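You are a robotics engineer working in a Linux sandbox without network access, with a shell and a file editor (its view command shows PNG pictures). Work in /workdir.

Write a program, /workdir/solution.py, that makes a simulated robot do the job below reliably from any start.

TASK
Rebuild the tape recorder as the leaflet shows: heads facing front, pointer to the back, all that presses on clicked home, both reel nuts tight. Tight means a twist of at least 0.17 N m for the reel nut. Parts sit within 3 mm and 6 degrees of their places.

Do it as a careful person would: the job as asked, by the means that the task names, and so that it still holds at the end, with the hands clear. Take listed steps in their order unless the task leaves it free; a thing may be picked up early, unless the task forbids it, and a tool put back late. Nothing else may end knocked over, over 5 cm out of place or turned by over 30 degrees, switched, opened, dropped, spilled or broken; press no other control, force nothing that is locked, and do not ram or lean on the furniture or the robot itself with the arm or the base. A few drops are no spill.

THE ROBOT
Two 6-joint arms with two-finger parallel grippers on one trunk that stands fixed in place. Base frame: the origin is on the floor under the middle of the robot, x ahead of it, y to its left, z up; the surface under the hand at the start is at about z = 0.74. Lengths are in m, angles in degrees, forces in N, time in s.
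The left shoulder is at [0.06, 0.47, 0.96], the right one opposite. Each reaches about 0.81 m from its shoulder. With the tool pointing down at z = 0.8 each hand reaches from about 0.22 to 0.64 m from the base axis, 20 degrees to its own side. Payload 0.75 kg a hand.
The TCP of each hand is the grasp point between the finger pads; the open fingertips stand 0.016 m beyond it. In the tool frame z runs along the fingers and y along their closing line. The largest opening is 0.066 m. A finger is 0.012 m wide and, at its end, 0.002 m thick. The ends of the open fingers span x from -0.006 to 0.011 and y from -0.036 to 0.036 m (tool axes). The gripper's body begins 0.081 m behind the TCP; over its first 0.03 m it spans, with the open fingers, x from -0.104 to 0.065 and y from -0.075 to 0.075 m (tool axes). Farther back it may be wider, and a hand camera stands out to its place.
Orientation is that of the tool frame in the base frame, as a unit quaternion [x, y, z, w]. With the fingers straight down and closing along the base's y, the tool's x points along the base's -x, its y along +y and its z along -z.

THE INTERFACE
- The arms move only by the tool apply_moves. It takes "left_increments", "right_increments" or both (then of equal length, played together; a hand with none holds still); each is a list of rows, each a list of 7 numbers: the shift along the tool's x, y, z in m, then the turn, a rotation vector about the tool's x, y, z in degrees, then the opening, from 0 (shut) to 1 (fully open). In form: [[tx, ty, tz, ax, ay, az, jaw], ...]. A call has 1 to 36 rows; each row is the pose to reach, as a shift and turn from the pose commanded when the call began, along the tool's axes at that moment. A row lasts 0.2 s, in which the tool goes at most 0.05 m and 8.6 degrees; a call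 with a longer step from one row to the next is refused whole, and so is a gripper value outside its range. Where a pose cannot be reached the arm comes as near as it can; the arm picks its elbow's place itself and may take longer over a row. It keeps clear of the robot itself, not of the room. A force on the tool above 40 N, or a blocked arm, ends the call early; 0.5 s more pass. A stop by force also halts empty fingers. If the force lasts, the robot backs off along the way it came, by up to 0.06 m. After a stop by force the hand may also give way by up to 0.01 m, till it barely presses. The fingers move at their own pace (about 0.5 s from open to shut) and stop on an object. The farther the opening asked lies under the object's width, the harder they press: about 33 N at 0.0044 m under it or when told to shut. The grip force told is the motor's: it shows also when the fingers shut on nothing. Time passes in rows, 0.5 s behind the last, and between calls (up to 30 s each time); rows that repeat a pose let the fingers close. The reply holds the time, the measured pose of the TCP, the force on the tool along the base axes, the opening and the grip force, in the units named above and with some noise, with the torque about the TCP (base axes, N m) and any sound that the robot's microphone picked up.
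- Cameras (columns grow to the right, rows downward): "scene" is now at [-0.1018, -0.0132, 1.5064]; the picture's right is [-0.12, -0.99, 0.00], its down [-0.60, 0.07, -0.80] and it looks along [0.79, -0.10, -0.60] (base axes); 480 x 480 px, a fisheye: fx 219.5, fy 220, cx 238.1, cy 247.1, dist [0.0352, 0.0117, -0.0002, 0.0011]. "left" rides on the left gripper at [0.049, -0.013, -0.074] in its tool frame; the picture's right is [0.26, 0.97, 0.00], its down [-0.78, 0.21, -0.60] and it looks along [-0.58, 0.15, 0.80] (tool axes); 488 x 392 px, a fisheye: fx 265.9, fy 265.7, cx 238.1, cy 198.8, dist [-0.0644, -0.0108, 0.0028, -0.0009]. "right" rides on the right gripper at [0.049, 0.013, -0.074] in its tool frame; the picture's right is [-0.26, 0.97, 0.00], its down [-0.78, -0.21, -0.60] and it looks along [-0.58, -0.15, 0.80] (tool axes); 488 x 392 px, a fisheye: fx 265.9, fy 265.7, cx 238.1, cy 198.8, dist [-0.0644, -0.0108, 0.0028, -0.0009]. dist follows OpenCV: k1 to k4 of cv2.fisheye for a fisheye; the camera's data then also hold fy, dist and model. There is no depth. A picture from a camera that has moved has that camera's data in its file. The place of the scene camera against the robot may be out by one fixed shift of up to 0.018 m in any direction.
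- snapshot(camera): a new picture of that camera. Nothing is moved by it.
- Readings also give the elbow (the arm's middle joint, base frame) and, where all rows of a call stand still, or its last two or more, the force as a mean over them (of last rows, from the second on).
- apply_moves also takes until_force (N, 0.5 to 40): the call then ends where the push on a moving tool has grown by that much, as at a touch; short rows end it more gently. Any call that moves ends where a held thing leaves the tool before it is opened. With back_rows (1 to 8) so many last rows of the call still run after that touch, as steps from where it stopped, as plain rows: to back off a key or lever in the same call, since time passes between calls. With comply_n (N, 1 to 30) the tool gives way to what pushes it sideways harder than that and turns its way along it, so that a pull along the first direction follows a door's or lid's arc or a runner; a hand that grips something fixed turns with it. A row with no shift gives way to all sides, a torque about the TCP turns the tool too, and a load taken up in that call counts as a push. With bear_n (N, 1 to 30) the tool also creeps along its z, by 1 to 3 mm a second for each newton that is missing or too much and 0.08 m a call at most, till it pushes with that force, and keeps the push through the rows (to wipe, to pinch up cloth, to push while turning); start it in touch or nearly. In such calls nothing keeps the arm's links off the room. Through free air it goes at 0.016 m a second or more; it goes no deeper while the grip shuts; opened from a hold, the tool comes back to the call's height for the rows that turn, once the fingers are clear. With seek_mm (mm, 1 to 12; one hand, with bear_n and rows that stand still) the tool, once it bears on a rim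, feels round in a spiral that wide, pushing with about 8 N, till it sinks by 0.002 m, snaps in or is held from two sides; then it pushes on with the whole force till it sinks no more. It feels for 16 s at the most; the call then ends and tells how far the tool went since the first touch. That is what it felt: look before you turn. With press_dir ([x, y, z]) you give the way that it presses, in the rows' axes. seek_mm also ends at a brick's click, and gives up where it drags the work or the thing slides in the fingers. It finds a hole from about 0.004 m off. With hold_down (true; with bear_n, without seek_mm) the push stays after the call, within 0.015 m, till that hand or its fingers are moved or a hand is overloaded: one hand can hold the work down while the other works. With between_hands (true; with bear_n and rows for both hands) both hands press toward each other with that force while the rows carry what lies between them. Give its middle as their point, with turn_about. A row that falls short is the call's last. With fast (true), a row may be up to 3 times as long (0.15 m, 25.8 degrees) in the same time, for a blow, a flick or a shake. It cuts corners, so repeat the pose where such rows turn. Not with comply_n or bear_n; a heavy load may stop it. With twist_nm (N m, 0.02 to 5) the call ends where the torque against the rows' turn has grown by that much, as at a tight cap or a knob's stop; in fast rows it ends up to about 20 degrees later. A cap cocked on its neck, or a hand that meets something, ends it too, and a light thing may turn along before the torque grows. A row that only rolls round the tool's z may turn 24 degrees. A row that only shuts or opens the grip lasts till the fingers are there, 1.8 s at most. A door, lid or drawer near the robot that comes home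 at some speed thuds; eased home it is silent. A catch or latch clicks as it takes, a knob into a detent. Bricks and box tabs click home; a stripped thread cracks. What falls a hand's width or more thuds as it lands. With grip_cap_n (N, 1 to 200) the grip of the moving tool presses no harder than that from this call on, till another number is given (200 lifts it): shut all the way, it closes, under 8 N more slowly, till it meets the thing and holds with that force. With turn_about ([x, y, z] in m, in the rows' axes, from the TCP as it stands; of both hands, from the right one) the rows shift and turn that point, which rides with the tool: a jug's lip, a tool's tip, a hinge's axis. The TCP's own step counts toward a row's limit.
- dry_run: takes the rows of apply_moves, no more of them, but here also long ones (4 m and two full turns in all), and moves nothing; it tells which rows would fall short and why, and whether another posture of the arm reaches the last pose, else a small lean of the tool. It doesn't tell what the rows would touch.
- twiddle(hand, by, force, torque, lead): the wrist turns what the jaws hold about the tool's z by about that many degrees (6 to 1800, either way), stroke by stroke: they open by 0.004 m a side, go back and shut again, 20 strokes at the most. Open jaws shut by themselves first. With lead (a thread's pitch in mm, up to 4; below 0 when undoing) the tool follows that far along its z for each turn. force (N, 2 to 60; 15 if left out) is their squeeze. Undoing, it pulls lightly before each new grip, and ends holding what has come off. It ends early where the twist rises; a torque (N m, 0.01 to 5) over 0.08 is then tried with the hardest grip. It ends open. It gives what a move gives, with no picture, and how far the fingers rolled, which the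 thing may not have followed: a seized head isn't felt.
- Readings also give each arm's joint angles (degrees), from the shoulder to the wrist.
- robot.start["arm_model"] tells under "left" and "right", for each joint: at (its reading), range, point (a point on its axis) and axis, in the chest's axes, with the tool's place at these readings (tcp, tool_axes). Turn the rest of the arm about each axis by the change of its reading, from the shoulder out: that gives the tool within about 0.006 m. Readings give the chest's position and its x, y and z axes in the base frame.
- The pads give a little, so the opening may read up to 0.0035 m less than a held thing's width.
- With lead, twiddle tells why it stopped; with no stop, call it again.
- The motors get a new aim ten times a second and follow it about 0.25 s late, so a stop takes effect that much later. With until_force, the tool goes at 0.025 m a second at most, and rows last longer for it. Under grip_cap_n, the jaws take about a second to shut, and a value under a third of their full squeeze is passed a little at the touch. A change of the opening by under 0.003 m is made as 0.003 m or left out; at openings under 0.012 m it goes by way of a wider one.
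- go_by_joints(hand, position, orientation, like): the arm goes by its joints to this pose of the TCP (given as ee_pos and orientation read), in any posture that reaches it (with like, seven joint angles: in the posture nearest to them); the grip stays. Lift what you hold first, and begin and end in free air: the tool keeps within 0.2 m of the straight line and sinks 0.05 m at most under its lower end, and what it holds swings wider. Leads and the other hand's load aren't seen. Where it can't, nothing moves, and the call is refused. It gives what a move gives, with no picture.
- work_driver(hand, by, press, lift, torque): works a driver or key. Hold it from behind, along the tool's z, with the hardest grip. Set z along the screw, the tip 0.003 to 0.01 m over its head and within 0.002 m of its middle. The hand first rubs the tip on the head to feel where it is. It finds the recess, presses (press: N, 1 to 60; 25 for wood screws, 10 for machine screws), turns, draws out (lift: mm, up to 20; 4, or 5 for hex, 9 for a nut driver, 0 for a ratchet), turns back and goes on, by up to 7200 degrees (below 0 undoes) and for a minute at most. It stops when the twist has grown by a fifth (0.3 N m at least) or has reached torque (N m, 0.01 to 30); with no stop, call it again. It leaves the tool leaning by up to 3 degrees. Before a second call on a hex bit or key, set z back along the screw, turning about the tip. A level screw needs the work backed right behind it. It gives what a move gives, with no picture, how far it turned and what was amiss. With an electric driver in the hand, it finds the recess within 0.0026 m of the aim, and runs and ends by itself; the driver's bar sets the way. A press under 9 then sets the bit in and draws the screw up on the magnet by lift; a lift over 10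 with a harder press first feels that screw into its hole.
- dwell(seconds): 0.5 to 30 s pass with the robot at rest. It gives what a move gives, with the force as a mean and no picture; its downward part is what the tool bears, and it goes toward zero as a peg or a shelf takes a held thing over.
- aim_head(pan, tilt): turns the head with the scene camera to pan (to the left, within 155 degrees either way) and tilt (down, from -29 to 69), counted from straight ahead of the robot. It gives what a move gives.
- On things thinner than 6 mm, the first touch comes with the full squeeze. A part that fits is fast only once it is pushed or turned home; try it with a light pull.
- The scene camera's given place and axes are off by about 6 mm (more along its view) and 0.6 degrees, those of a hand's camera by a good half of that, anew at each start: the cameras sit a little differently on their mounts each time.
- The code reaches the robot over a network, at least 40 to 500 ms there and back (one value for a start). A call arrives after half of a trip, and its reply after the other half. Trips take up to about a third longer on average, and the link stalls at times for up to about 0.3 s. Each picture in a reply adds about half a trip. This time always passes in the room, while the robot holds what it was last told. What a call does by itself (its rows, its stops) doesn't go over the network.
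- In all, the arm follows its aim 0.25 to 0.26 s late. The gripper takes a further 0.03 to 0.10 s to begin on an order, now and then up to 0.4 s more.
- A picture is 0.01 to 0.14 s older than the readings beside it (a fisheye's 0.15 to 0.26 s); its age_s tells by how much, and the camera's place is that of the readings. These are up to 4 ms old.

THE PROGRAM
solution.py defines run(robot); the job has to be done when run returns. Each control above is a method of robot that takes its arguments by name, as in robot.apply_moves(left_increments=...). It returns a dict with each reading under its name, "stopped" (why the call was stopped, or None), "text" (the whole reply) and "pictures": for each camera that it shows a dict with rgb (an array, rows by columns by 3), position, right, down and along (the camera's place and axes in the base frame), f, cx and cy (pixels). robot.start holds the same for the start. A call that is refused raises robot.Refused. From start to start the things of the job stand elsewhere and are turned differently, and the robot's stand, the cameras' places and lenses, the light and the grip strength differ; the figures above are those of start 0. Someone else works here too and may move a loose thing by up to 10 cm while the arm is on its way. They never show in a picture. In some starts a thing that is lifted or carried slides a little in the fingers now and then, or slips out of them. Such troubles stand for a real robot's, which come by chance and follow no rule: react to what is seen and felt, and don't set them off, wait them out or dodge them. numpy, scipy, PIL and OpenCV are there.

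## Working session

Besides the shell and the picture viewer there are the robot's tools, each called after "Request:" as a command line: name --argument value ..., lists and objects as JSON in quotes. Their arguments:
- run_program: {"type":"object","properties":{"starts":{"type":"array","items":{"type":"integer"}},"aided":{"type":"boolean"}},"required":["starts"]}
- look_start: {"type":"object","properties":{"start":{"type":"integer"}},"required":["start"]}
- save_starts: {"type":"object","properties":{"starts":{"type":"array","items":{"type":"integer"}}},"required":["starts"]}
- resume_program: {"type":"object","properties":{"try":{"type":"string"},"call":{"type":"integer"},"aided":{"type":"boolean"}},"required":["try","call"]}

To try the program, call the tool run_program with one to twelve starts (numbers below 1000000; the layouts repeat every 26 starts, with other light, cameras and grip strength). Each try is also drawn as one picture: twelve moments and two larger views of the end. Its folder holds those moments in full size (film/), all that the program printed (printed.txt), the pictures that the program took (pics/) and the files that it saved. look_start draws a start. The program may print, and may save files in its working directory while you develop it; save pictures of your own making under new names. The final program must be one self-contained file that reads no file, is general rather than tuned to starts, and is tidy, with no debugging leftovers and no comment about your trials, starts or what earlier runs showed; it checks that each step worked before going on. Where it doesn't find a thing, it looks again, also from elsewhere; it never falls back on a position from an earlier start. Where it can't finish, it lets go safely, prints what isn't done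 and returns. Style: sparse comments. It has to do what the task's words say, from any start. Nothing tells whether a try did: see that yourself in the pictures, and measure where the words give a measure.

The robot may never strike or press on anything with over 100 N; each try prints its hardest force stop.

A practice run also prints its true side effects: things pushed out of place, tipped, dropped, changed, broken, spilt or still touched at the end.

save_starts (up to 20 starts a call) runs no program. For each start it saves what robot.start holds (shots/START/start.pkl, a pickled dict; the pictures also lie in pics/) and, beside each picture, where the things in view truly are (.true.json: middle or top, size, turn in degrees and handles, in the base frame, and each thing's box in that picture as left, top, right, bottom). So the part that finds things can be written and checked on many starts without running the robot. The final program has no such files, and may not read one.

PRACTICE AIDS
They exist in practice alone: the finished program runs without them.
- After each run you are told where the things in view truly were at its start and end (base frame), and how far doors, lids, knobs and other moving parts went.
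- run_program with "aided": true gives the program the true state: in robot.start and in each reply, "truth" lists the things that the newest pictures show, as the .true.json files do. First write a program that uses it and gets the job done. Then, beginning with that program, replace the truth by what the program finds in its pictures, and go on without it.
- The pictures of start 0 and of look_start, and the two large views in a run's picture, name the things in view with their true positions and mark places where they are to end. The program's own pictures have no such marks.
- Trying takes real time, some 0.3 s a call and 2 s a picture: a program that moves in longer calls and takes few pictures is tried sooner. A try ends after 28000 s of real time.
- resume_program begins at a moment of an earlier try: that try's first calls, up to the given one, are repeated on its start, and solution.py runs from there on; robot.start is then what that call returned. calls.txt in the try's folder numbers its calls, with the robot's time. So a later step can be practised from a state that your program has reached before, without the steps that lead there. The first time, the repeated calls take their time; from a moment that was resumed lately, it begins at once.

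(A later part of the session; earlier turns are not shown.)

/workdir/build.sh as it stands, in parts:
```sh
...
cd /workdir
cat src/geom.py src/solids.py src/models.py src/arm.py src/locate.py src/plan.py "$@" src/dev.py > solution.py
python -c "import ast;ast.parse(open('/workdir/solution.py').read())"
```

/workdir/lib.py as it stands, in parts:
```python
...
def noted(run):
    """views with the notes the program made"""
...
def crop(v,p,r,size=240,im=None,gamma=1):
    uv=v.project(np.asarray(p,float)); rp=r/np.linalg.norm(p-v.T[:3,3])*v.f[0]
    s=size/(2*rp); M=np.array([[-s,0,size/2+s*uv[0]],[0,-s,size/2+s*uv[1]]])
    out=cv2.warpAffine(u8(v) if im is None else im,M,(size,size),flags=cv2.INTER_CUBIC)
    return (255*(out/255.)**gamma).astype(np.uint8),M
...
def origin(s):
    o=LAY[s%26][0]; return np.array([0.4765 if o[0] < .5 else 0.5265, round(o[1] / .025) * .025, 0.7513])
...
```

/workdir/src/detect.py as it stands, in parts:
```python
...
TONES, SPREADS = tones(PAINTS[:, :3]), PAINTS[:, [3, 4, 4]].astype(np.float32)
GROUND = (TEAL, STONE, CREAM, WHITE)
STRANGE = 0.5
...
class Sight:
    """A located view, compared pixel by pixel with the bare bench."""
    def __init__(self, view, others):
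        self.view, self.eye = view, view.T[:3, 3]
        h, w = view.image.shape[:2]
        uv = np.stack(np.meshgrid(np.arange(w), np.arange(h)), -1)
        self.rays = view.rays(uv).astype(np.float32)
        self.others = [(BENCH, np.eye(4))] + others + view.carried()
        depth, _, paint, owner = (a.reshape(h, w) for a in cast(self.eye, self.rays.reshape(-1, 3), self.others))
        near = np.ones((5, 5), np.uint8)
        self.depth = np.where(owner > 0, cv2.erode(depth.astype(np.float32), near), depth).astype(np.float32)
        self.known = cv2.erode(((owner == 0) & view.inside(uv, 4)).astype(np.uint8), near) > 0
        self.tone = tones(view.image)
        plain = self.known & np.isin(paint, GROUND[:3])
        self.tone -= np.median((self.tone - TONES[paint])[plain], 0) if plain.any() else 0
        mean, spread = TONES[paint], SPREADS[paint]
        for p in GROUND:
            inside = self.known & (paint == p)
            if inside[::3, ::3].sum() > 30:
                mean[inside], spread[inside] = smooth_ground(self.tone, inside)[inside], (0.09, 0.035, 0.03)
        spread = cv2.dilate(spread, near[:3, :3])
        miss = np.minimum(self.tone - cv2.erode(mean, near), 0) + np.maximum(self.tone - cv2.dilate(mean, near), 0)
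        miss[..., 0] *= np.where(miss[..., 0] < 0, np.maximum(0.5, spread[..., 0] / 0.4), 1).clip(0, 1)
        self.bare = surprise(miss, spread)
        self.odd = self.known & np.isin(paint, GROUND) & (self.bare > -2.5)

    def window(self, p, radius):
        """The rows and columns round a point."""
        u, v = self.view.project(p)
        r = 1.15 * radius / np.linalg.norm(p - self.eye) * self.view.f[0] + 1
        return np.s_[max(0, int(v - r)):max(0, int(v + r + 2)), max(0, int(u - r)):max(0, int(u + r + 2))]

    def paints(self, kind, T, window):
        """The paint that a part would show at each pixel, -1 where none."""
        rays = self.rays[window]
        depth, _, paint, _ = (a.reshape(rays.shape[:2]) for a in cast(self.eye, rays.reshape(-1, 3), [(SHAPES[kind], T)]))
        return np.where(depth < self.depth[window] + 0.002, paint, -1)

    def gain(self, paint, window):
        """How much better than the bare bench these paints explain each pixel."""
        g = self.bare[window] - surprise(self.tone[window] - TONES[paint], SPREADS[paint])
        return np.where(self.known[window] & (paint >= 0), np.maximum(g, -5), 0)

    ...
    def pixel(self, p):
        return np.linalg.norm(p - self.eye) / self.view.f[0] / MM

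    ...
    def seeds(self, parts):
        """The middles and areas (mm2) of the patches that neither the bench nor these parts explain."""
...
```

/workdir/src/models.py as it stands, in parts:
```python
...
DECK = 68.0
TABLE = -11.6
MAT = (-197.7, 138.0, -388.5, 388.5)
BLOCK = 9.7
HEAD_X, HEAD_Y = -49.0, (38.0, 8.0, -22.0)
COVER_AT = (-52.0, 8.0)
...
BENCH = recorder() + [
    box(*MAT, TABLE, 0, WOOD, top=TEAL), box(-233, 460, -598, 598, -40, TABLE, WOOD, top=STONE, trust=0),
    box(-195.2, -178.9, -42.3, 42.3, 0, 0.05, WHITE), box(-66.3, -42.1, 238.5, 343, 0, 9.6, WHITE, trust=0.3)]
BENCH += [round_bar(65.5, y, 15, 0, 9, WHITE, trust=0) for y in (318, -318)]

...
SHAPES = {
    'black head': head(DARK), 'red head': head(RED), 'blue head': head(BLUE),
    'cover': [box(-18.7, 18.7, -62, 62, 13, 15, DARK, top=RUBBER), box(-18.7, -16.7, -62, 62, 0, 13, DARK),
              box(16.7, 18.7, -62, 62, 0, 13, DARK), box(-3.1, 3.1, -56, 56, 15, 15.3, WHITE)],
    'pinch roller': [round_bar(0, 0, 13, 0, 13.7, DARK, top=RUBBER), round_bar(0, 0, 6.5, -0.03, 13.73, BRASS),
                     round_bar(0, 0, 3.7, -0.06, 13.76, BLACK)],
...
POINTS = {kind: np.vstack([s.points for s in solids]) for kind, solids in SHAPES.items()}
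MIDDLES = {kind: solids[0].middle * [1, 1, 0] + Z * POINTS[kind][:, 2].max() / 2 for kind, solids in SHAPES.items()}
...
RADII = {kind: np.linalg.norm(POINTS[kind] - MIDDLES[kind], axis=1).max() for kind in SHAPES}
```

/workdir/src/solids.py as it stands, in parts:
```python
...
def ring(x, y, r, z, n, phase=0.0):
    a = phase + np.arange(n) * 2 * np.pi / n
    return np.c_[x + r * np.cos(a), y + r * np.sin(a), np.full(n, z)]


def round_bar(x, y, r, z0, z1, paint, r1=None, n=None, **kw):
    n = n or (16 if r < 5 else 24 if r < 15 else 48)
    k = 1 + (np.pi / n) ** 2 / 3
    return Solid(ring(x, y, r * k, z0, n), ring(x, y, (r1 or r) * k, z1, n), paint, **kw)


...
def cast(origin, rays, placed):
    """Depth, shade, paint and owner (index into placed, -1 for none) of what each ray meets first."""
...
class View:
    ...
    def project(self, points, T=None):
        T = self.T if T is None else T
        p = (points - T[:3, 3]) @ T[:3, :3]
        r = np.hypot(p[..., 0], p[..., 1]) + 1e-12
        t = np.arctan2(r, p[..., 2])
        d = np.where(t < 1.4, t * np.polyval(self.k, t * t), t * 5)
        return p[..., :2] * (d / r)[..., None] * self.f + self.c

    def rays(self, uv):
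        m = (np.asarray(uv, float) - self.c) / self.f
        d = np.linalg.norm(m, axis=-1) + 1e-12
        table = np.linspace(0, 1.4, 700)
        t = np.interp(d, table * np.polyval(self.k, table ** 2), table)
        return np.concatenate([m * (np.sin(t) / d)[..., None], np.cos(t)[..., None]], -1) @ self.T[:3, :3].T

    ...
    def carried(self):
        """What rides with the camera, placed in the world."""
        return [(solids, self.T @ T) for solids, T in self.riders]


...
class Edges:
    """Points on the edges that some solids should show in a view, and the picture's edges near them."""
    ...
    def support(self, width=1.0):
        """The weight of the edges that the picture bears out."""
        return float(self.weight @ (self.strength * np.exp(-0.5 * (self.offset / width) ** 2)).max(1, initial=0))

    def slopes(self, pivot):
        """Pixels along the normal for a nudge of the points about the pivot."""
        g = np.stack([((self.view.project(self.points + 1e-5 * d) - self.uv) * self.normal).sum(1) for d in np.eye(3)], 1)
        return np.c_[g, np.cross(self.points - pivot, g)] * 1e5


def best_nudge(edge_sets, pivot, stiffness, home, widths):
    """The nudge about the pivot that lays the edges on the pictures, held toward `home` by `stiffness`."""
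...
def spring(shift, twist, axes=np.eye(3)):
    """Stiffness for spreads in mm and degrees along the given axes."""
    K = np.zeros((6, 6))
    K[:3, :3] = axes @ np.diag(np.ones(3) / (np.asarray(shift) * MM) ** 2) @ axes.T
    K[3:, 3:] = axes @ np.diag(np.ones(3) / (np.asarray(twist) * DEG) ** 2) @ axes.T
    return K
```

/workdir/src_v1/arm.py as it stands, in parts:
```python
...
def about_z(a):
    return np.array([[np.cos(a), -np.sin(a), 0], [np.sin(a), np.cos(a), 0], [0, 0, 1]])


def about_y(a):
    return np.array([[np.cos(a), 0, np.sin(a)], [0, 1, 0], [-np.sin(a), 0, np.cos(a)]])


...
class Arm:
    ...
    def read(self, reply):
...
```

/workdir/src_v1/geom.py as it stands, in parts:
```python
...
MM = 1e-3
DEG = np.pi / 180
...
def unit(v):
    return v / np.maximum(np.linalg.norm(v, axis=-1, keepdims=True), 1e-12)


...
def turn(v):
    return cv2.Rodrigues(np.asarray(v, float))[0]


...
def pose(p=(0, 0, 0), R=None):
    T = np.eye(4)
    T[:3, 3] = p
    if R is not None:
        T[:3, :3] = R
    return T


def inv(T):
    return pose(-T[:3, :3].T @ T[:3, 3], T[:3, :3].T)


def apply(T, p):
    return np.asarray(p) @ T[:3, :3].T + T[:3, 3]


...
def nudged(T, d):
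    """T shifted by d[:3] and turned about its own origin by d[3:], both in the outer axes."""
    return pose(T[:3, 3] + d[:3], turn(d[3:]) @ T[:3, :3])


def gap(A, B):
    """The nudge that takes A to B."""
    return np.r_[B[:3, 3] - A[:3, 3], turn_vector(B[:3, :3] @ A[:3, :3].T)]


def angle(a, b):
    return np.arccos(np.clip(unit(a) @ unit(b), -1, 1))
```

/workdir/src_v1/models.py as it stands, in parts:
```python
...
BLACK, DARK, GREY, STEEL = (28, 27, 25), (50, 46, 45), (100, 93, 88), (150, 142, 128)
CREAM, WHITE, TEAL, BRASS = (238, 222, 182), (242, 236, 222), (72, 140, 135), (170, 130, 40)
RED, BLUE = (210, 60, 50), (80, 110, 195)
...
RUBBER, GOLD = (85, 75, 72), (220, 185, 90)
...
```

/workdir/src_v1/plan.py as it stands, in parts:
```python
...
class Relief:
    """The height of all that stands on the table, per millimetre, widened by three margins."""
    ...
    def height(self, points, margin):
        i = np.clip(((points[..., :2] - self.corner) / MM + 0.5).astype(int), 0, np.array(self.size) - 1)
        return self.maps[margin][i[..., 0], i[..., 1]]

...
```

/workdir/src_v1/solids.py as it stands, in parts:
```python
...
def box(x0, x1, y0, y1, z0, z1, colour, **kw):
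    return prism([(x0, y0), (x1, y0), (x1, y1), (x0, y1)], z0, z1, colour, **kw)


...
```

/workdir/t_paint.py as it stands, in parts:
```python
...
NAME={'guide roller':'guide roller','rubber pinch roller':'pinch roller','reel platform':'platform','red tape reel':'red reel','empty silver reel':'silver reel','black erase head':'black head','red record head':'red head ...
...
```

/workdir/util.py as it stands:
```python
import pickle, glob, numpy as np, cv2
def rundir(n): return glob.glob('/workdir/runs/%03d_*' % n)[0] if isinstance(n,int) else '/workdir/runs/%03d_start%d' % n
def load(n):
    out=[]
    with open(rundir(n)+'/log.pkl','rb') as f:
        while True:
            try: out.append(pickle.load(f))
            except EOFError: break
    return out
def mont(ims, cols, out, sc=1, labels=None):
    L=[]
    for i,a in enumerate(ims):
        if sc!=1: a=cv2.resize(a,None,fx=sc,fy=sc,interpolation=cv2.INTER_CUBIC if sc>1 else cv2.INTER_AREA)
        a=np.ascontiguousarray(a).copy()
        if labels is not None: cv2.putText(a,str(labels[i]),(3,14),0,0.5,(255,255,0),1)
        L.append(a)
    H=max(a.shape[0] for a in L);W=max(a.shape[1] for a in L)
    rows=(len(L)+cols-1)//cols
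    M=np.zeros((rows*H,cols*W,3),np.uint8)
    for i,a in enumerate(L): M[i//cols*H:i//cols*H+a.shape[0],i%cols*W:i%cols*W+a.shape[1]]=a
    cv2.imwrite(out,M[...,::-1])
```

View /workdir/v/a.png

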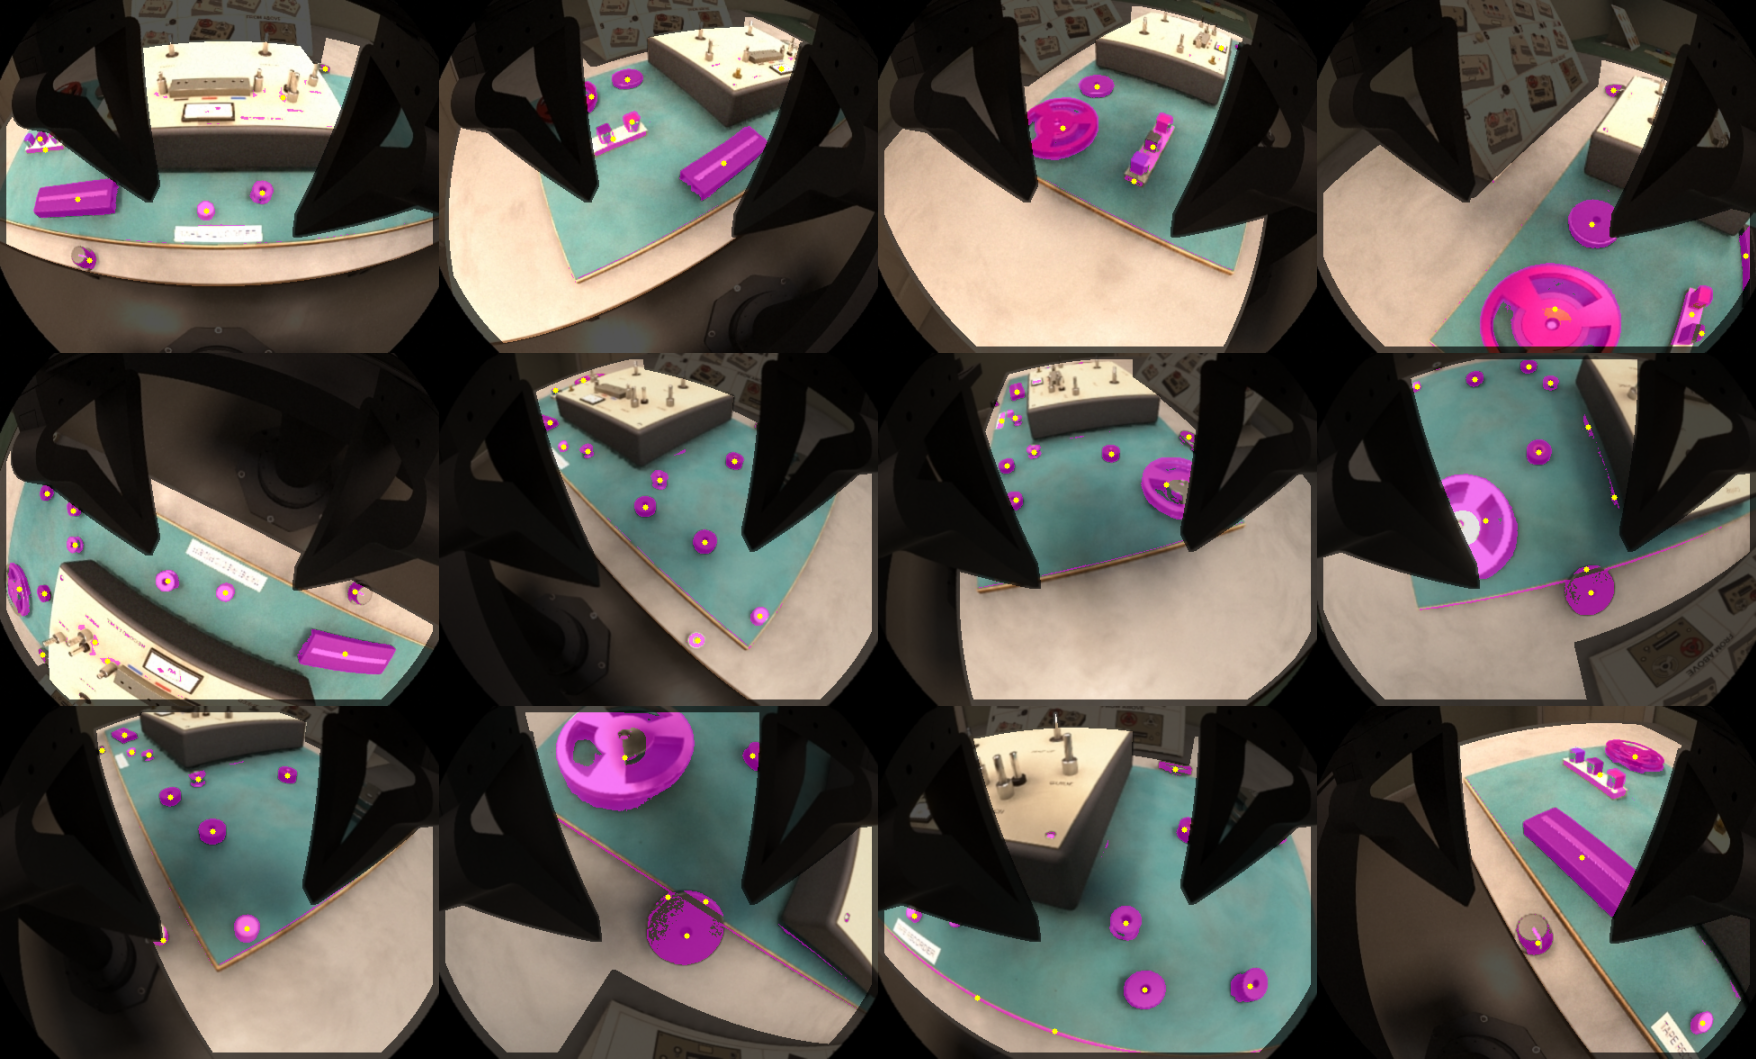

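```bash
cd /workdir && python - <<'E'
s=open('src/models.py').read()
s=s.replace("""    box(*MAT, TABLE, 0, WOOD, top=TEAL), box(-233, 460, -598, 598, -40, TABLE, WOOD, top=STONE, trust=0),
    box(-195.2, -178.9, -42.3, 42.3, 0, 0.05, WHITE), box(-66.3, -42.1, 238.5, 343, 0, 9.6, WHITE, trust=0.3)]
BENCH += [round_bar(65.5, y, 15, 0, 9, WHITE, trust=0) for y in (318, -318)]""","""    box(*MAT, TABLE, 0, WOOD, top=TEAL), box(-233, 460, -598, 598, -40, TABLE, WOOD, top=STONE, trust=0),
    box(-195.2, -178.9, -42.3, 42.3, 0, 0.05, WHITE), box(-66.3, -42.1, 238.5, 343, 0, RACK, IVORY, top=WHITE, trust=0.3)]
BENCH += [round_bar(65.5, y, 15, 0, 9, IVORY, trust=0) for y in (318, -318)]""")
s=s.replace("BLOCK = 9.7\n","BLOCK, RACK = 9.7, 9.6\n")
open('src/models.py','w').write(s)
s=open('src/detect.py').read()
s=s.replace("GROUND = (TEAL, STONE, CREAM, WHITE)","GROUND = (TEAL, STONE, CREAM)")
s=s.replace("np.isin(paint, GROUND[:3])","np.isin(paint, GROUND)")
s=s.replace("self.odd = self.known & np.isin(paint, GROUND) & (self.bare > -2.5)","self.odd = self.known & np.isin(paint, GROUND + (WHITE,)) & (self.bare > -2.5)")
s+='''

FLOOR = Relief([(BENCH, np.eye(4))])
HEADS, REELS = ('black head', 'red head', 'blue head'), ('red reel', 'silver reel')
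SYMMETRIC = ('pinch roller', 'guide roller')
SPINS = {'knob': (12, 360), 'cover': (12, 180), **dict.fromkeys(HEADS, (12, 360)), **dict.fromkeys(REELS, (4, 120))}


def floor_near(p, radius):
    """The heights of the bench round a point."""
    return FLOOR.height(p + np.vstack([ring(0, 0, radius, 0, 12), np.zeros(3)]), 0)


def outward(p):
    """The heading down from the mat's edge that is nearest to a point, and the distance to that edge."""
    d = np.array([MAT[0] - p[0] / MM, p[0] / MM - MAT[1], MAT[2] - p[1] / MM, p[1] / MM - MAT[3]])
    return (np.pi, 0, -np.pi / 2, np.pi / 2)[d.argmax()], d.max() * MM


def rests(kind, p, level):
    """The ways in which a part may rest near p, each with the play of its tilt in degrees."""
    n, span = SPINS.get(kind, (1, 0))
    spins = [about_z(span * DEG * i / n) for i in range(n)]
    headings = [about_z(a * DEG) for a in range(0, 180 if kind in SYMMETRIC else 360, 30)]
    if 0 < level < 20:
        return [(R, 5 if kind in HEADS else 0.5) for R in spins] if kind in HEADS + REELS else []
    if kind in HEADS:
        sides = [turn(X * a * np.pi / 2) for a in (1, -1, 2)] + [about_y(a * np.pi / 2) for a in (1, -1)]
        return [(H @ R, 1) for H in headings for R in sides]
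    found = [(R, 0.5) for R in spins]
    if kind in ('cap', 'knob', 'nut', 'platform'):
        found.append((about_y(np.pi), 0.5))
    if RADII[kind] < 0.02:
        found += [(H @ about_y(np.pi / 2), 3) for H in headings]
    heading, distance = outward(p)
    if level < 0 and distance < RADII[kind]:
        tilts = (28, 40) if RADII[kind] < 0.02 else (14, 22) if kind == 'platform' else (8, 15)
        found += [(turn(about_z(heading)[:, 1] * a * DEG) @ R, 8) for a in tilts for R in spins[::2]]
    return found


def resting(kind, R, level, eye, ray):
    """The pose on a level that has the part's middle on the ray."""
    low = 0 if kind in HEADS and R[2, 2] > 0.9 else (POINTS[kind] @ R[2]).min()
    if kind == 'knob' and abs(R[2, 2]) < 0.1:
        low += 0.0024
    middle = R @ MIDDLES[kind]
    return pose(eye + ray * (level * MM - low + middle[2] - eye[2]) / ray[2] - middle, R)


def guesses(sight, seed, kind):
    """Poses of a part near the seed, best first, with their worth and their play."""
    ray, found = unit(seed - sight.eye), []
    for level in (TABLE, 0, RACK, DECK):
        p = sight.eye + ray * (level * MM + 0.006 - sight.eye[2]) / ray[2]
        if np.abs(floor_near(p, 0.008) / MM - level).min() > 1:
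            continue
        inner, outer = sight.window(p, RADII[kind] + 0.002), sight.window(p, 1.7 * RADII[kind] + 0.004)
        if sight.odd[outer].sum() * sight.pixel(p) ** 2 < 0.15 * (RADII[kind] / MM) ** 2:
            continue
        corner = np.array([outer[1].start - inner[1].start, outer[0].start - inner[0].start])
        gains = {}
        for R, play in rests(kind, p, level):
            paint, total = sight.paints(kind, resting(kind, R, level, sight.eye, ray), inner, False), 0
            for k in np.unique(paint[paint >= 0]):
                if k not in gains:
                    gains[k] = sight.gain(k, outer).astype(np.float32)
                total = total + cv2.matchTemplate(gains[k], (paint == k).astype(np.float32), cv2.TM_CCORR)
            if gains and np.ndim(total):
                _, worth, _, shift = cv2.minMaxLoc(total)
                T = resting(kind, R, level, sight.eye, sight.view.rays(sight.view.project(p) + corner + shift))
                if np.abs(floor_near(apply(T, MIDDLES[kind]), 0.004 + (play > 4) * RADII[kind]) / MM - level).min() < 1:
                    found.append((worth * sight.pixel(p) ** 2, T, play))
    return sorted(found, key=lambda g: -g[0])


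def fit_part(views, kind, T, stiffness, others, reach=7):
    """The pose that lays a part's edges on the pictures, and those edges."""
    centred = pose(MIDDLES[kind])
    home = T = T @ centred
    while True:
        edges = [Edges(v, [(SHAPES[kind], T @ inv(centred))], others + v.carried(), reach, 2.0) for v in views]
        d, _ = best_nudge(edges, T[:3, 3], stiffness, gap(T, home), reach * np.array([0.5, 0.35, 0.25]))
        for e in edges:
            e.offset = e.offset - (e.slopes(T[:3, 3]) @ d)[:, None]
        T = nudged(T, d)
        if reach <= 3:
            return T @ inv(centred), edges
        reach = max(3, int(reach * 0.65))


def weigh(sights, kind, T, play):
    """Fit a guess to all the sights; gives its evidence and its pose."""
    stiffness = spring((3, 3, 0.2 + 0.2 * play), (play, play, 10))
    T, edges = fit_part([s.view for s in sights], kind, T, stiffness, [(BENCH, np.eye(4))])
    lines = [(e.support(0.8) - 0.45 * e.weight.sum()) * 3 * s.pixel(T[:3, 3]) for e, s in zip(edges, sights)]
    return np.mean([s.worth(kind, T) for s in sights]) + LINE_WORTH * np.mean(lines), T


LINE_WORTH = 15


def identify(sights, seed, kinds):
    """For each kind that may lie at the seed, its best poses with their evidence."""
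    rough = {kind: guesses(sights[0], seed, kind) for kind in kinds}
    top = max([g[0][0] for g in rough.values() if g], default=0)
    found = []
    for kind, options in rough.items():
        tried = []
        for worth, T, play in options:
            if worth < max(0.6 * top, 0.75 * options[0][0], 40) or len(tried) > 5:
                break
            if kind in HEADS + REELS + ('cover',) or sum(angle(T[:3, 2], a) < 0.2 for a in tried) < 1 + (kind == 'knob'):
                tried.append(T[:3, 2])
                found.append((*weigh(sights, kind, T, play), kind))
    return sorted(found, key=lambda f: -f[0])
'''
s=s.replace("def paints(self, kind, T, window):","def paints(self, kind, T, window, hidden=True):")
s=s.replace("return np.where(depth < self.depth[window] + 0.002, paint, -1)","return np.where(depth < self.depth[window] + 0.002, paint, -1) if hidden else paint")
open('src/detect.py','w').write(s)
E
cat > t_id.py <<'E'
from t_paint import NAME
from lib import *
import sys
LB=[([box(215, 400, -230, 230, TABLE, 320, WHITE, trust=0)],np.eye(4))]
def groups(s):
    G={}
    for v in noted((9,s)):
        t=v.info.get('thing')
        if t and v.info['support']>.5: G.setdefault((t['name'],tuple(t['centre'])),[]).append(v)
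    return G
def outline(v,kind,T,p,r,size=128):
    im,M=crop(v,p,r,size,gamma=.75); im=im.copy()
    e=Edges(v,[(SHAPES[kind],T)],[],3,1.5)
    for q in e.uv@M[:,:2].T+M[:,2]: cv2.circle(im,(int(q[0]*16),int(q[1]*16)),10,(0,255,0),-1,cv2.LINE_AA,4)
    return im
if __name__=='__main__':
  ims=[];lab=[]; nv=int(sys.argv[1])
  for s in map(int,sys.argv[2:]):
    for (name,c),vs in groups(s).items():
        cand=[t for t in vs[0].truth if t['name']==name]
        if not cand: continue
        t=min(cand,key=lambda t:np.linalg.norm(np.array(t['centre'])-c)); p=np.array(t['centre'])-origin(s)
        t0=time.time(); S=[Sight(v,LB) for v in vs[:nv]]
        sd=[q for q,a in S[0].seeds([]) if a>25]
        if not sd: print(s,name,'no seed'); continue
        q=min(sd,key=lambda q:np.linalg.norm(np.cross(unit(q-S[0].eye),p-S[0].eye)))
        F=identify(S,q,list(SHAPES))
        if not F: print(s,name,'nothing'); continue
        w,T,k=F[0]; tilt=angle(T[:3,2],Z)/DEG
        alt=[f for f in F if f[2]!=k or angle(f[1][:3,2],T[:3,2])>.4 or (k in HEADS and angle(f[1][:3,0],T[:3,0])>.4)]
        pts=apply(T,POINTS[k])@np.eye(3); loc=apply(T,(POINTS[k].min(0)+POINTS[k].max(0))/2)
        ok=k==NAME[name] and abs(tilt-t['tilt'])<10
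        print('%2d %-12s t%3d'%(s,NAME[name],t['tilt']),'ok ' if ok else 'BAD','%-12s t%3d w%5d'%(k,tilt,w),'err',((loc-p)/MM).round(1),'| next',('%s t%d %d'%(alt[0][2],angle(alt[0][1][:3,2],Z)/DEG,alt[0][0])) if alt else '','%.1fs'%(time.time()-t0))
        if not ok or 'head' in k or k=='knob':
            for v in vs[:nv]: ims.append(outline(v,k,T,p,.024)); lab.append('%d %s'%(s,k))
  if ims: mont(ims,12,'v/a%s.png'%sys.argv[2],1,lab)
E
export OMP_NUM_THREADS=1 OPENBLAS_NUM_THREADS=1; (python t_id.py 2 0 1 2 3 6 8 > /tmp/o1 2>&1 &  python t_id.py 2 11 12 13 14 17 19 > /tmp/o2 2>&1; wait); cat /tmp/o1 /tmp/o2
```

```text
 0 cap          t  0 ok  cap          t  0 w  902 err [ 0.2 -0.2  0.3] | next cap t179 847 1.9s
 0 nut          t  0 ok  nut          t  0 w 3343 err [-0.3 -0.3  0.2] | next nut t179 1996 2.2s
 0 cap          t  0 ok  cap          t  0 w 1217 err [-0.2 -0.3  0.2] | next guide roller t86 578 1.9s
 0 cap          t  0 ok  cap          t  0 w 1498 err [-0.9 -0.4  0.3] | next guide roller t92 462 1.8s
 0 knob         t 90 ok  knob         t 92 w 1510 err [ 0.   0.2 -0.2] | next knob t78 1089 2.7s
 0 black head   t 90 ok  black head   t 89 w 2015 err [-0.1  0.5  0.2] | next black head t90 1669 2.4s
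 1 cap          t  0 ok  cap          t  0 w  692 err [ 1.6  0.6 -0.1] | next guide roller t90 158 3.5s
 1 nut          t  0 ok  nut          t  0 w 2948 err [ 0.1 -0.6  1.2] | next nut t105 1740 2.0s
 1 pinch roller t 36 BAD nut          t 34 w 1727 err [ 1.2 -0.4  3.6] | next pinch roller t32 1676 2.2s
 1 cap          t  0 ok  cap          t  0 w  876 err [-0.4 -0.5  0.4] | next cap t179 210 1.6s
 1 cap          t  0 ok  cap          t  0 w 1131 err [-0.7  0.1  0.4] | next guide roller t85 596 1.7s
 1 knob         t 90 ok  knob         t 95 w 1870 err [ 4.4 -2.8 -0.3] | next knob t84 1843 1.9s
 1 blue head    t 90 ok  blue head    t 90 w 1631 err [-0.4  1.2  0.7] | next blue head t90 1334 1.6s
 2 cap          t  0 BAD cap          t179 w  838 err [-0.9 -0.2  1. ] | next cap t89 817 1.6s
 2 pinch roller t 40 ok  pinch roller t 39 w 2473 err [ 0.4 -1.   1.6] | next knob t179 2138 2.4s
 2 nut          t  0 ok  nut          t  0 w 3308 err [-0.5 -0.1  0.5] | next nut t179 2009 2.0s
 2 guide roller t  0 ok  guide roller t  0 w 2222 err [-0.6 -0.1  0.4] | next guide roller t93 1119 1.7s
 2 cap          t  0 ok  cap          t  0 w 1084 err [ 1.8  0.1 -0.5] | next cap t90 381 2.2s
 2 cap          t 86 BAD cap          t  0 w  868 err [ 1.1 -0.5 -2.5] | next cap t91 480 2.2s
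 2 knob         t 86 ok  knob         t 93 w 1117 err [-1.1  0.4  0.5] | next knob t94 698 2.6s
 3 cap          t  0 ok  cap          t  0 w 1030 err [0.2 0.3 1.3] | next cap t179 787 1.7s
 3 cap          t180 ok  cap          t179 w  741 err [ 1.1  0.9 -0.3] | next cap t88 491 2.2s
 3 platform     t 15 ok  platform     t 14 w 8267 err [ 0.7 -0.8 -0.6] | next  2.1s
 3 nut          t  0 ok  nut          t  0 w 2930 err [0.1 0.1 0.6] | next nut t179 1535 2.1s
 3 guide roller t  0 ok  guide roller t  0 w 1935 err [-0.5 -0.5  0.1] | next guide roller t96 1175 1.9s
 3 cap          t  0 ok  cap          t  0 w 1469 err [-0.6  0.1  0.3] | next guide roller t82 626 1.8s
 3 knob         t  0 BAD cover        t  3 w15601 err [70.6 18.6  6.1] | next  2.2s
 6 pinch roller t 37 ok  pinch roller t 37 w 2273 err [-1.1  0.2  2.3] | next nut t36 1632 2.3s
 6 platform     t 21 ok  platform     t 21 w 7436 err [ 0.3 -0.2  1.8] | next  2.1s
 6 nut          t  0 ok  nut          t  0 w 2942 err [-0.2 -0.9  1.2] | next nut t104 1692 2.2s
 6 cap          t  0 BAD cap          t179 w 1122 err [-0.   0.   0.1] | next cap t84 859 1.8s
 6 guide roller t  0 ok  guide roller t  0 w 1340 err [ 0.6 -0.1  0.2] | next guide roller t88 594 2.4s
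 6 knob         t 90 ok  knob         t 87 w 1836 err [ 1.1 -1.6 -0.5] | next knob t86 1690 2.4s
 8 cap          t  0 ok  cap          t  0 w 1370 err [-0.1 -0.3 -0.2] | next cap t179 741 1.6s
 8 pinch roller t 32 ok  pinch roller t 31 w 1983 err [0.  0.5 1.9] | next knob t179 1567 2.1s
 8 nut          t  0 ok  nut          t  0 w 2130 err [0.6 0.4 0.9] | next nut t103 1345 1.9s
 8 cap          t  0 ok  cap          t  0 w 1593 err [-1.2 -0.6  0.3] | next cap t179 1076 1.4s
8 guide roller nothing
 8 knob         t 34 ok  knob         t 35 w 2852 err [-0.1  0.9  0.3] | next knob t179 2078 2.3s
11 cap          t  0 BAD cap          t179 w  639 err [ 1.3 -1.6 -0.3] | next cap t90 616 1.1s
11 cap          t  0 ok  cap          t  0 w  889 err [-0.   0.4  0.8] | next cap t89 785 1.8s
11 pinch roller t  0 ok  pinch roller t  0 w 3366 err [ 0.6  1.4 -0.7] | next nut t0 2246 2.3s
11 nut          t  0 ok  nut          t  0 w 2951 err [ 0.4  0.2 -1.1] | next nut t179 1921 2.3s
11 red head     t 90 ok  red head     t 90 w 1124 err [2.9 2.1 0.1] | next red head t89 982 1.8s
11 black head   t 90 BAD cover        t  0 w-4776 err [-4.9 52.5 -0.3] | next  1.8s
11 blue head    t 90 BAD cover        t  1 w23367 err [-46.   -0.4   0.2] | next  1.6s
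11 knob         t  0 ok  knob         t  0 w 2248 err [-0.5  0.1  0.7] | next nut t179 2051 1.9s
12 cap          t  0 ok  cap          t  0 w  952 err [ 0.5 -0.7  0.6] | next guide roller t95 560 1.7s
12 cap          t  0 ok  cap          t  0 w 1352 err [-0.1 -0.5  0.4] | next cap t179 886 3.3s
12 nut          t  0 ok  nut          t  0 w 3412 err [-0.5 -0.2  0.7] | next nut t179 1959 2.0s
12 pinch roller t 37 ok  pinch roller t 34 w 2551 err [ 1.2  0.4 -2. ] | next knob t179 1781 2.3s
12 cap          t180 BAD cap          t  0 w  681 err [0.2 0.6 0.3] | next guide roller t89 -129 2.1s
12 guide roller t  0 ok  guide roller t  0 w  709 err [ 0.3 -0.3  0.3] | next guide roller t94 80 1.7s
12 speed knob nothing
12 blue head    t 90 ok  blue head    t 89 w 2189 err [ 0.3  0.7 -1.1] | next blue head t90 1769 1.7s
12 platform     t 12 ok  platform     t 12 w 8024 err [ 0.1 -0.1 -0.1] | next  2.1s
13 nut          t  0 ok  nut          t  0 w 3436 err [-0.5  0.4  0.2] | next nut t179 1971 2.0s
13 pinch roller t  0 ok  pinch roller t  0 w 3280 err [ 0.8 -0.5 -0.7] | next nut t0 2223 2.2s
13 cap          t  0 ok  cap          t  0 w 1230 err [ 0.6  0.  -0.3] | next cap t179 386 2.3s
13 guide roller t 90 BAD cap          t  0 w  848 err [ 10.4 -53.6  -5.4] | next cap t91 172 1.1s
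13 cap          t  0 ok  cap          t  0 w 1515 err [-0.9  0.1  0.2] | next cap t179 1191 1.8s
13 knob         t  0 ok  knob         t  1 w 2716 err [-0.1  0.3  1. ] | next nut t0 1725 2.0s
13 red head     t 90 ok  red head     t 90 w 1053 err [-0.2  0.2  0.7] | next red head t90 839 1.7s
14 platform     t 22 ok  platform     t 20 w 9290 err [ 1.7 -0.5  1.9] | next  2.0s
14 cap          t  0 ok  cap          t  0 w 1060 err [-0.1 -0.7  0.6] | next guide roller t88 602 1.7s
14 pinch roller t  0 ok  pinch roller t  0 w 2601 err [ 0.3 -0.1 -0.4] | next nut t0 1412 2.1s
14 nut          t  0 ok  nut          t  0 w 3489 err [-0.6  0.   0.7] | next nut t179 1983 2.1s
14 cap          t  0 ok  cap          t  0 w 1221 err [-0.2 -0.1 -0.1] | next guide roller t86 581 1.8s
14 knob         t  0 BAD guide roller t 90 w -125 err [ 1.3  7.1 -0.5] | next  2.1s
14 blue head    t 90 ok  blue head    t 89 w 1974 err [ 0.3  1.2 -0.3] | next blue head t90 1600 1.7s
17 guide roller t 90 BAD cap          t  0 w -479 err [ 2.8  2.4 -5.3] | next  2.2s
17 nut          t  0 ok  nut          t  0 w 3171 err [-0.4 -0.6  1.1] | next nut t179 1792 2.1s
17 cap          t  0 ok  cap          t  0 w  799 err [-0.5  0.1  0.6] | next  2.1s
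17 cap          t  0 ok  cap          t  0 w 1326 err [-0.6 -0.1  0.1] | next guide roller t93 591 1.8s
17 cap          t  0 ok  cap          t  0 w 1348 err [-0.8  0.   0.4] | next guide roller t77 634 1.8s
17 black head   t  8 ok  black head   t  0 w  656 err [ 4.  -1.7 -2.1] | next guide roller t90 518 2.1s
17 knob         t  0 ok  knob         t  0 w 2274 err [-0.3  1.3  0.1] | next pinch roller t0 1158 1.9s
19 cap          t  0 BAD cap          t179 w  617 err [ 1.3 -0.6 -0.3] | next cap t87 495 1.5s
19 cap          t  0 ok  cap          t  0 w 1013 err [-1.3  0.1  1.2] | next  2.0s
19 cap          t  0 ok  cap          t  0 w 1492 err [-0.1 -0.5  0. ] | next cap t179 1232 1.6s
19 nut          t  0 ok  nut          t  0 w 2939 err [-0.6 -0.1  0.4] | next nut t78 1475 1.8s
19 knob         t  0 ok  knob         t  0 w 2722 err [-0.4  0.   0.4] | next nut t0 1421 1.7s
19 blue head    t 90 ok  blue head    t 90 w 1704 err [ 0.5  0.8 -0.3] | next blue head t89 1416 1.5s
```

```bash
cd /workdir && cat > t_p2.py <<'E'
from t_id import *
from collections import defaultdict
# statistics of tone against the surface normal, from parts at their true (refitted) poses
D=defaultdict(list); ims=[];lab=[]
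for s in S9:
    for (name,c),vs in groups(s).items():
        cand=[t for t in vs[0].truth if t['name']==name]
        if not cand: continue
        t=min(cand,key=lambda t:np.linalg.norm(np.array(t['centre'])-c)); p=np.array(t['centre'])-origin(s); k=NAME[name]
        S=[Sight(v,LB) for v in vs]
        G=[g for g in guesses(S[0],p,k) if abs(angle(g[1][:3,2],Z)/DEG-t['tilt'])<12][:5]
        if not G: print('none',s,k,t['tilt']); continue
        w,T=max((weigh(S,k,g[1],g[2]) for g in G),key=lambda r:r[0])
        if np.linalg.norm(apply(T,(POINTS[k].min(0)+POINTS[k].max(0))/2)-p)>.004: print('off',s,k); continue
        for S1 in S:
            win=S1.window(p,RADII[k]); rays=S1.rays[win]
            d,sh,pa,o=[a.reshape(rays.shape[:2]) for a in cast(S1.eye,rays.reshape(-1,3),[(SHAPES[k],T)])]
            nz=(sh-.65)/.35; key=np.where((d<S1.depth[win]+.002),pa*10+np.digitize(nz,[-.2,.25,.6,.88]),-1)
            core=ndimage.minimum_filter(np.where(key<0,-1,key//10),2)==ndimage.maximum_filter(np.where(key<0,-1,key//10),2)
            core&=ndimage.minimum_filter(key,3)>=0
            for kk in np.unique(key[core]):
                x=S1.tone[win][core&(key==kk)]; D[k,kk//10,kk%10].append(x[np.random.randint(len(x),size=min(len(x),40))])
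names='BLACK DARK RUBBER GREY CREAM IVORY WHITE TEAL STONE WOOD RED BLUE TAPE STEEL BRASS'.split()
for k in sorted(D):
    x=np.vstack(D[k])
    if len(x)<100: continue
    m=np.median(x,0); sd=(np.percentile(x,90,0)-np.percentile(x,10,0))/2.56; l,a,b=m
    rg=l-b/3; print('%-13s %-7s nz%d n%5d'%(k[0],names[k[1]],k[2],len(x)),m,(np.exp([rg+a/2,rg-a/2,rg+b])-10).round(),sd)
E
python t_p2.py
```

```text
black head    DARK    nz1 n  291 [ 3.92  0.02 -0.15] [44. 43. 36.] [0.2  0.15 0.13]
black head    DARK    nz4 n  360 [ 4.59  0.1  -0.15] [99. 88. 79.] [0.45 0.02 0.04]
black head    STEEL   nz1 n  198 [ 5.1  -0.   -0.07] [157. 157. 147.] [0.4  0.19 0.13]
black head    STEEL   nz2 n  149 [ 4.6  -0.22 -0.03] [ 80. 101.  87.] [0.16 0.22 0.14]
black head    STEEL   nz3 n  160 [ 4.46  0.1  -0.22] [88. 79. 65.] [0.37 0.07 0.09]
black head    STEEL   nz4 n  120 [ 5.14  0.05 -0.14] [173. 164. 146.] [0.38 0.04 0.06]
black head    BRASS   nz4 n  178 [ 4.97  0.11 -0.42] [165. 147.  98.] [0.26 0.04 0.14]
blue head     BLUE    nz1 n  563 [ 4.09 -0.37  0.5 ] [32. 51. 73.] [0.3  0.15 0.17]
blue head     BLUE    nz4 n  600 [ 4.94 -0.2   0.46] [ 99. 123. 181.] [0.29 0.09 0.11]
blue head     STEEL   nz1 n  161 [ 4.42 -0.31  0.1 ] [59. 84. 79.] [0.2  0.16 0.12]
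blue head     STEEL   nz2 n  249 [ 4.68 -0.15 -0.06] [ 92. 108.  93.] [0.3  0.18 0.13]
blue head     STEEL   nz3 n  323 [ 4.55  0.   -0.05] [86. 86. 82.] [0.22 0.1  0.18]
blue head     BRASS   nz4 n  476 [ 4.8   0.09 -0.44] [137. 124.  80.] [0.32 0.06 0.22]
cap           GREY    nz4 n  240 [ 4.63  0.16 -0.39] [117.  98.  69.] [0.44 0.06 0.1 ]
cap           CREAM   nz4 n 2040 [ 5.39  0.06 -0.24] [234. 219. 176.] [0.18 0.06 0.12]
cap           IVORY   nz1 n 2085 [ 4.75  0.09 -0.31] [125. 112.  85.] [0.3  0.06 0.06]
cap           IVORY   nz3 n  120 [ 5.08  0.12 -0.3 ] [178. 156. 121.] [0.48 0.06 0.1 ]
cap           IVORY   nz4 n  360 [ 5.33  0.03 -0.17] [212. 206. 174.] [0.14 0.06 0.11]
guide roller  DARK    nz4 n  401 [ 3.97  0.11 -0.23] [51. 44. 36.] [0.53 0.1  0.11]
guide roller  STEEL   nz1 n  638 [ 4.64  0.08 -0.19] [105.  96.  81.] [0.34 0.08 0.08]
guide roller  STEEL   nz2 n  161 [ 4.64  0.1  -0.24] [108.  97.  78.] [0.19 0.02 0.03]
guide roller  STEEL   nz3 n  240 [ 4.65  0.1  -0.24] [109.  98.  79.] [0.34 0.03 0.07]
guide roller  STEEL   nz4 n  640 [ 5.32  0.04 -0.1 ] [206. 198. 181.] [0.34 0.05 0.08]
knob          DARK    nz1 n 1208 [ 3.72  0.1  -0.17] [36. 32. 27.] [0.3  0.11 0.09]
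knob          DARK    nz2 n  456 [ 3.86  0.1  -0.18] [43. 38. 32.] [0.16 0.05 0.06]
knob          DARK    nz3 n  400 [ 4.11  0.11 -0.18] [58. 51. 44.] [0.43 0.03 0.04]
knob          DARK    nz4 n  400 [ 4.28  0.11 -0.16] [70. 62. 55.] [0.34 0.02 0.03]
knob          RUBBER  nz1 n  193 [ 3.88  0.12 -0.22] [45. 39. 32.] [0.31 0.03 0.04]
knob          RUBBER  nz3 n  120 [ 4.1   0.11 -0.18] [58. 50. 44.] [0.26 0.02 0.03]
knob          RUBBER  nz4 n  840 [ 4.37  0.1  -0.15] [78. 69. 62.] [0.46 0.03 0.04]
knob          WHITE   nz1 n  124 [ 4.56  0.09 -0.19] [97. 87. 75.] [0.42 0.04 0.04]
knob          WHITE   nz4 n  539 [ 5.31  0.04 -0.08] [202. 194. 182.] [0.31 0.04 0.06]
nut           BLACK   nz4 n  960 [ 2.91  0.1  -0.16] [10.  8.  6.] [0.53 0.06 0.07]
nut           DARK    nz1 n  960 [ 3.8 -0.2  0. ] [30. 40. 35.] [0.22 0.12 0.07]
nut           RUBBER  nz4 n  960 [ 4.43  0.09 -0.14] [82. 74. 66.] [0.27 0.02 0.02]
pinch roller  BLACK   nz3 n  578 [ 3.33  0.33 -0.93] [35. 22.  5.] [0.58 0.1  0.27]
pinch roller  BLACK   nz4 n  160 [ 3.9   0.3  -0.89] [67. 47. 17.] [0.57 0.12 0.22]
pinch roller  DARK    nz1 n  597 [ 3.68  0.13 -0.22] [35. 30. 24.] [0.4  0.03 0.03]
pinch roller  DARK    nz2 n  545 [ 3.86  0.1  -0.18] [43. 38. 32.] [0.29 0.06 0.04]
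pinch roller  DARK    nz3 n  195 [ 3.72  0.08 -0.16] [35. 32. 27.] [0.26 0.07 0.04]
pinch roller  RUBBER  nz3 n  600 [ 4.14  0.14 -0.21] [62. 53. 44.] [0.25 0.02 0.05]
pinch roller  RUBBER  nz4 n  160 [ 4.27  0.13 -0.19] [72. 62. 53.] [0.26 0.03 0.08]
pinch roller  BRASS   nz3 n  583 [ 3.91  0.27 -0.89] [66. 49. 18.] [0.46 0.05 0.24]
pinch roller  BRASS   nz4 n  160 [ 4.44  0.25 -0.83] [116.  89.  39.] [0.46 0.05 0.1 ]
platform      BLACK   nz4 n  480 [ 3.6   0.15 -0.26] [33. 27. 21.] [0.45 0.04 0.06]
platform      DARK    nz1 n  125 [ 4.16  0.12 -0.22] [64. 55. 45.] [0.46 0.03 0.05]
platform      DARK    nz2 n  106 [ 4.06  0.12 -0.23] [56. 49. 39.] [0.19 0.06 0.05]
platform      RUBBER  nz4 n  480 [ 4.33  0.13 -0.21] [77. 67. 56.] [0.17 0.02 0.02]
platform      STEEL   nz1 n  400 [ 4.25  0.02 -0.14] [64. 62. 53.] [0.43 0.15 0.1 ]
platform      STEEL   nz2 n  205 [ 4.27 -0.24 -0.01] [54. 71. 60.] [0.42 0.14 0.08]
platform      STEEL   nz4 n  251 [ 4.62  0.08 -0.18] [102.  93.  80.] [0.43 0.05 0.05]
red head      RED     nz1 n  200 [ 4.22  0.77 -0.57] [111.  46.  37.] [0.28 0.19 0.13]
red head      RED     nz4 n  240 [ 4.82  0.82 -0.57] [216.  89.  75.] [0.24 0.16 0.1 ]
red head      STEEL   nz1 n  116 [ 4.54 -0.32  0.07] [68. 98. 89.] [0.09 0.1  0.05]
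red head      STEEL   nz2 n  136 [ 4.44 -0.27  0.05] [63. 86. 78.] [0.13 0.07 0.04]
red head      STEEL   nz3 n  160 [ 4.52  0.14 -0.19] [95. 81. 71.] [0.46 0.19 0.13]
red head      BRASS   nz4 n  191 [ 4.92  0.11 -0.5 ] [161. 143.  88.] [0.34 0.09 0.16]
```

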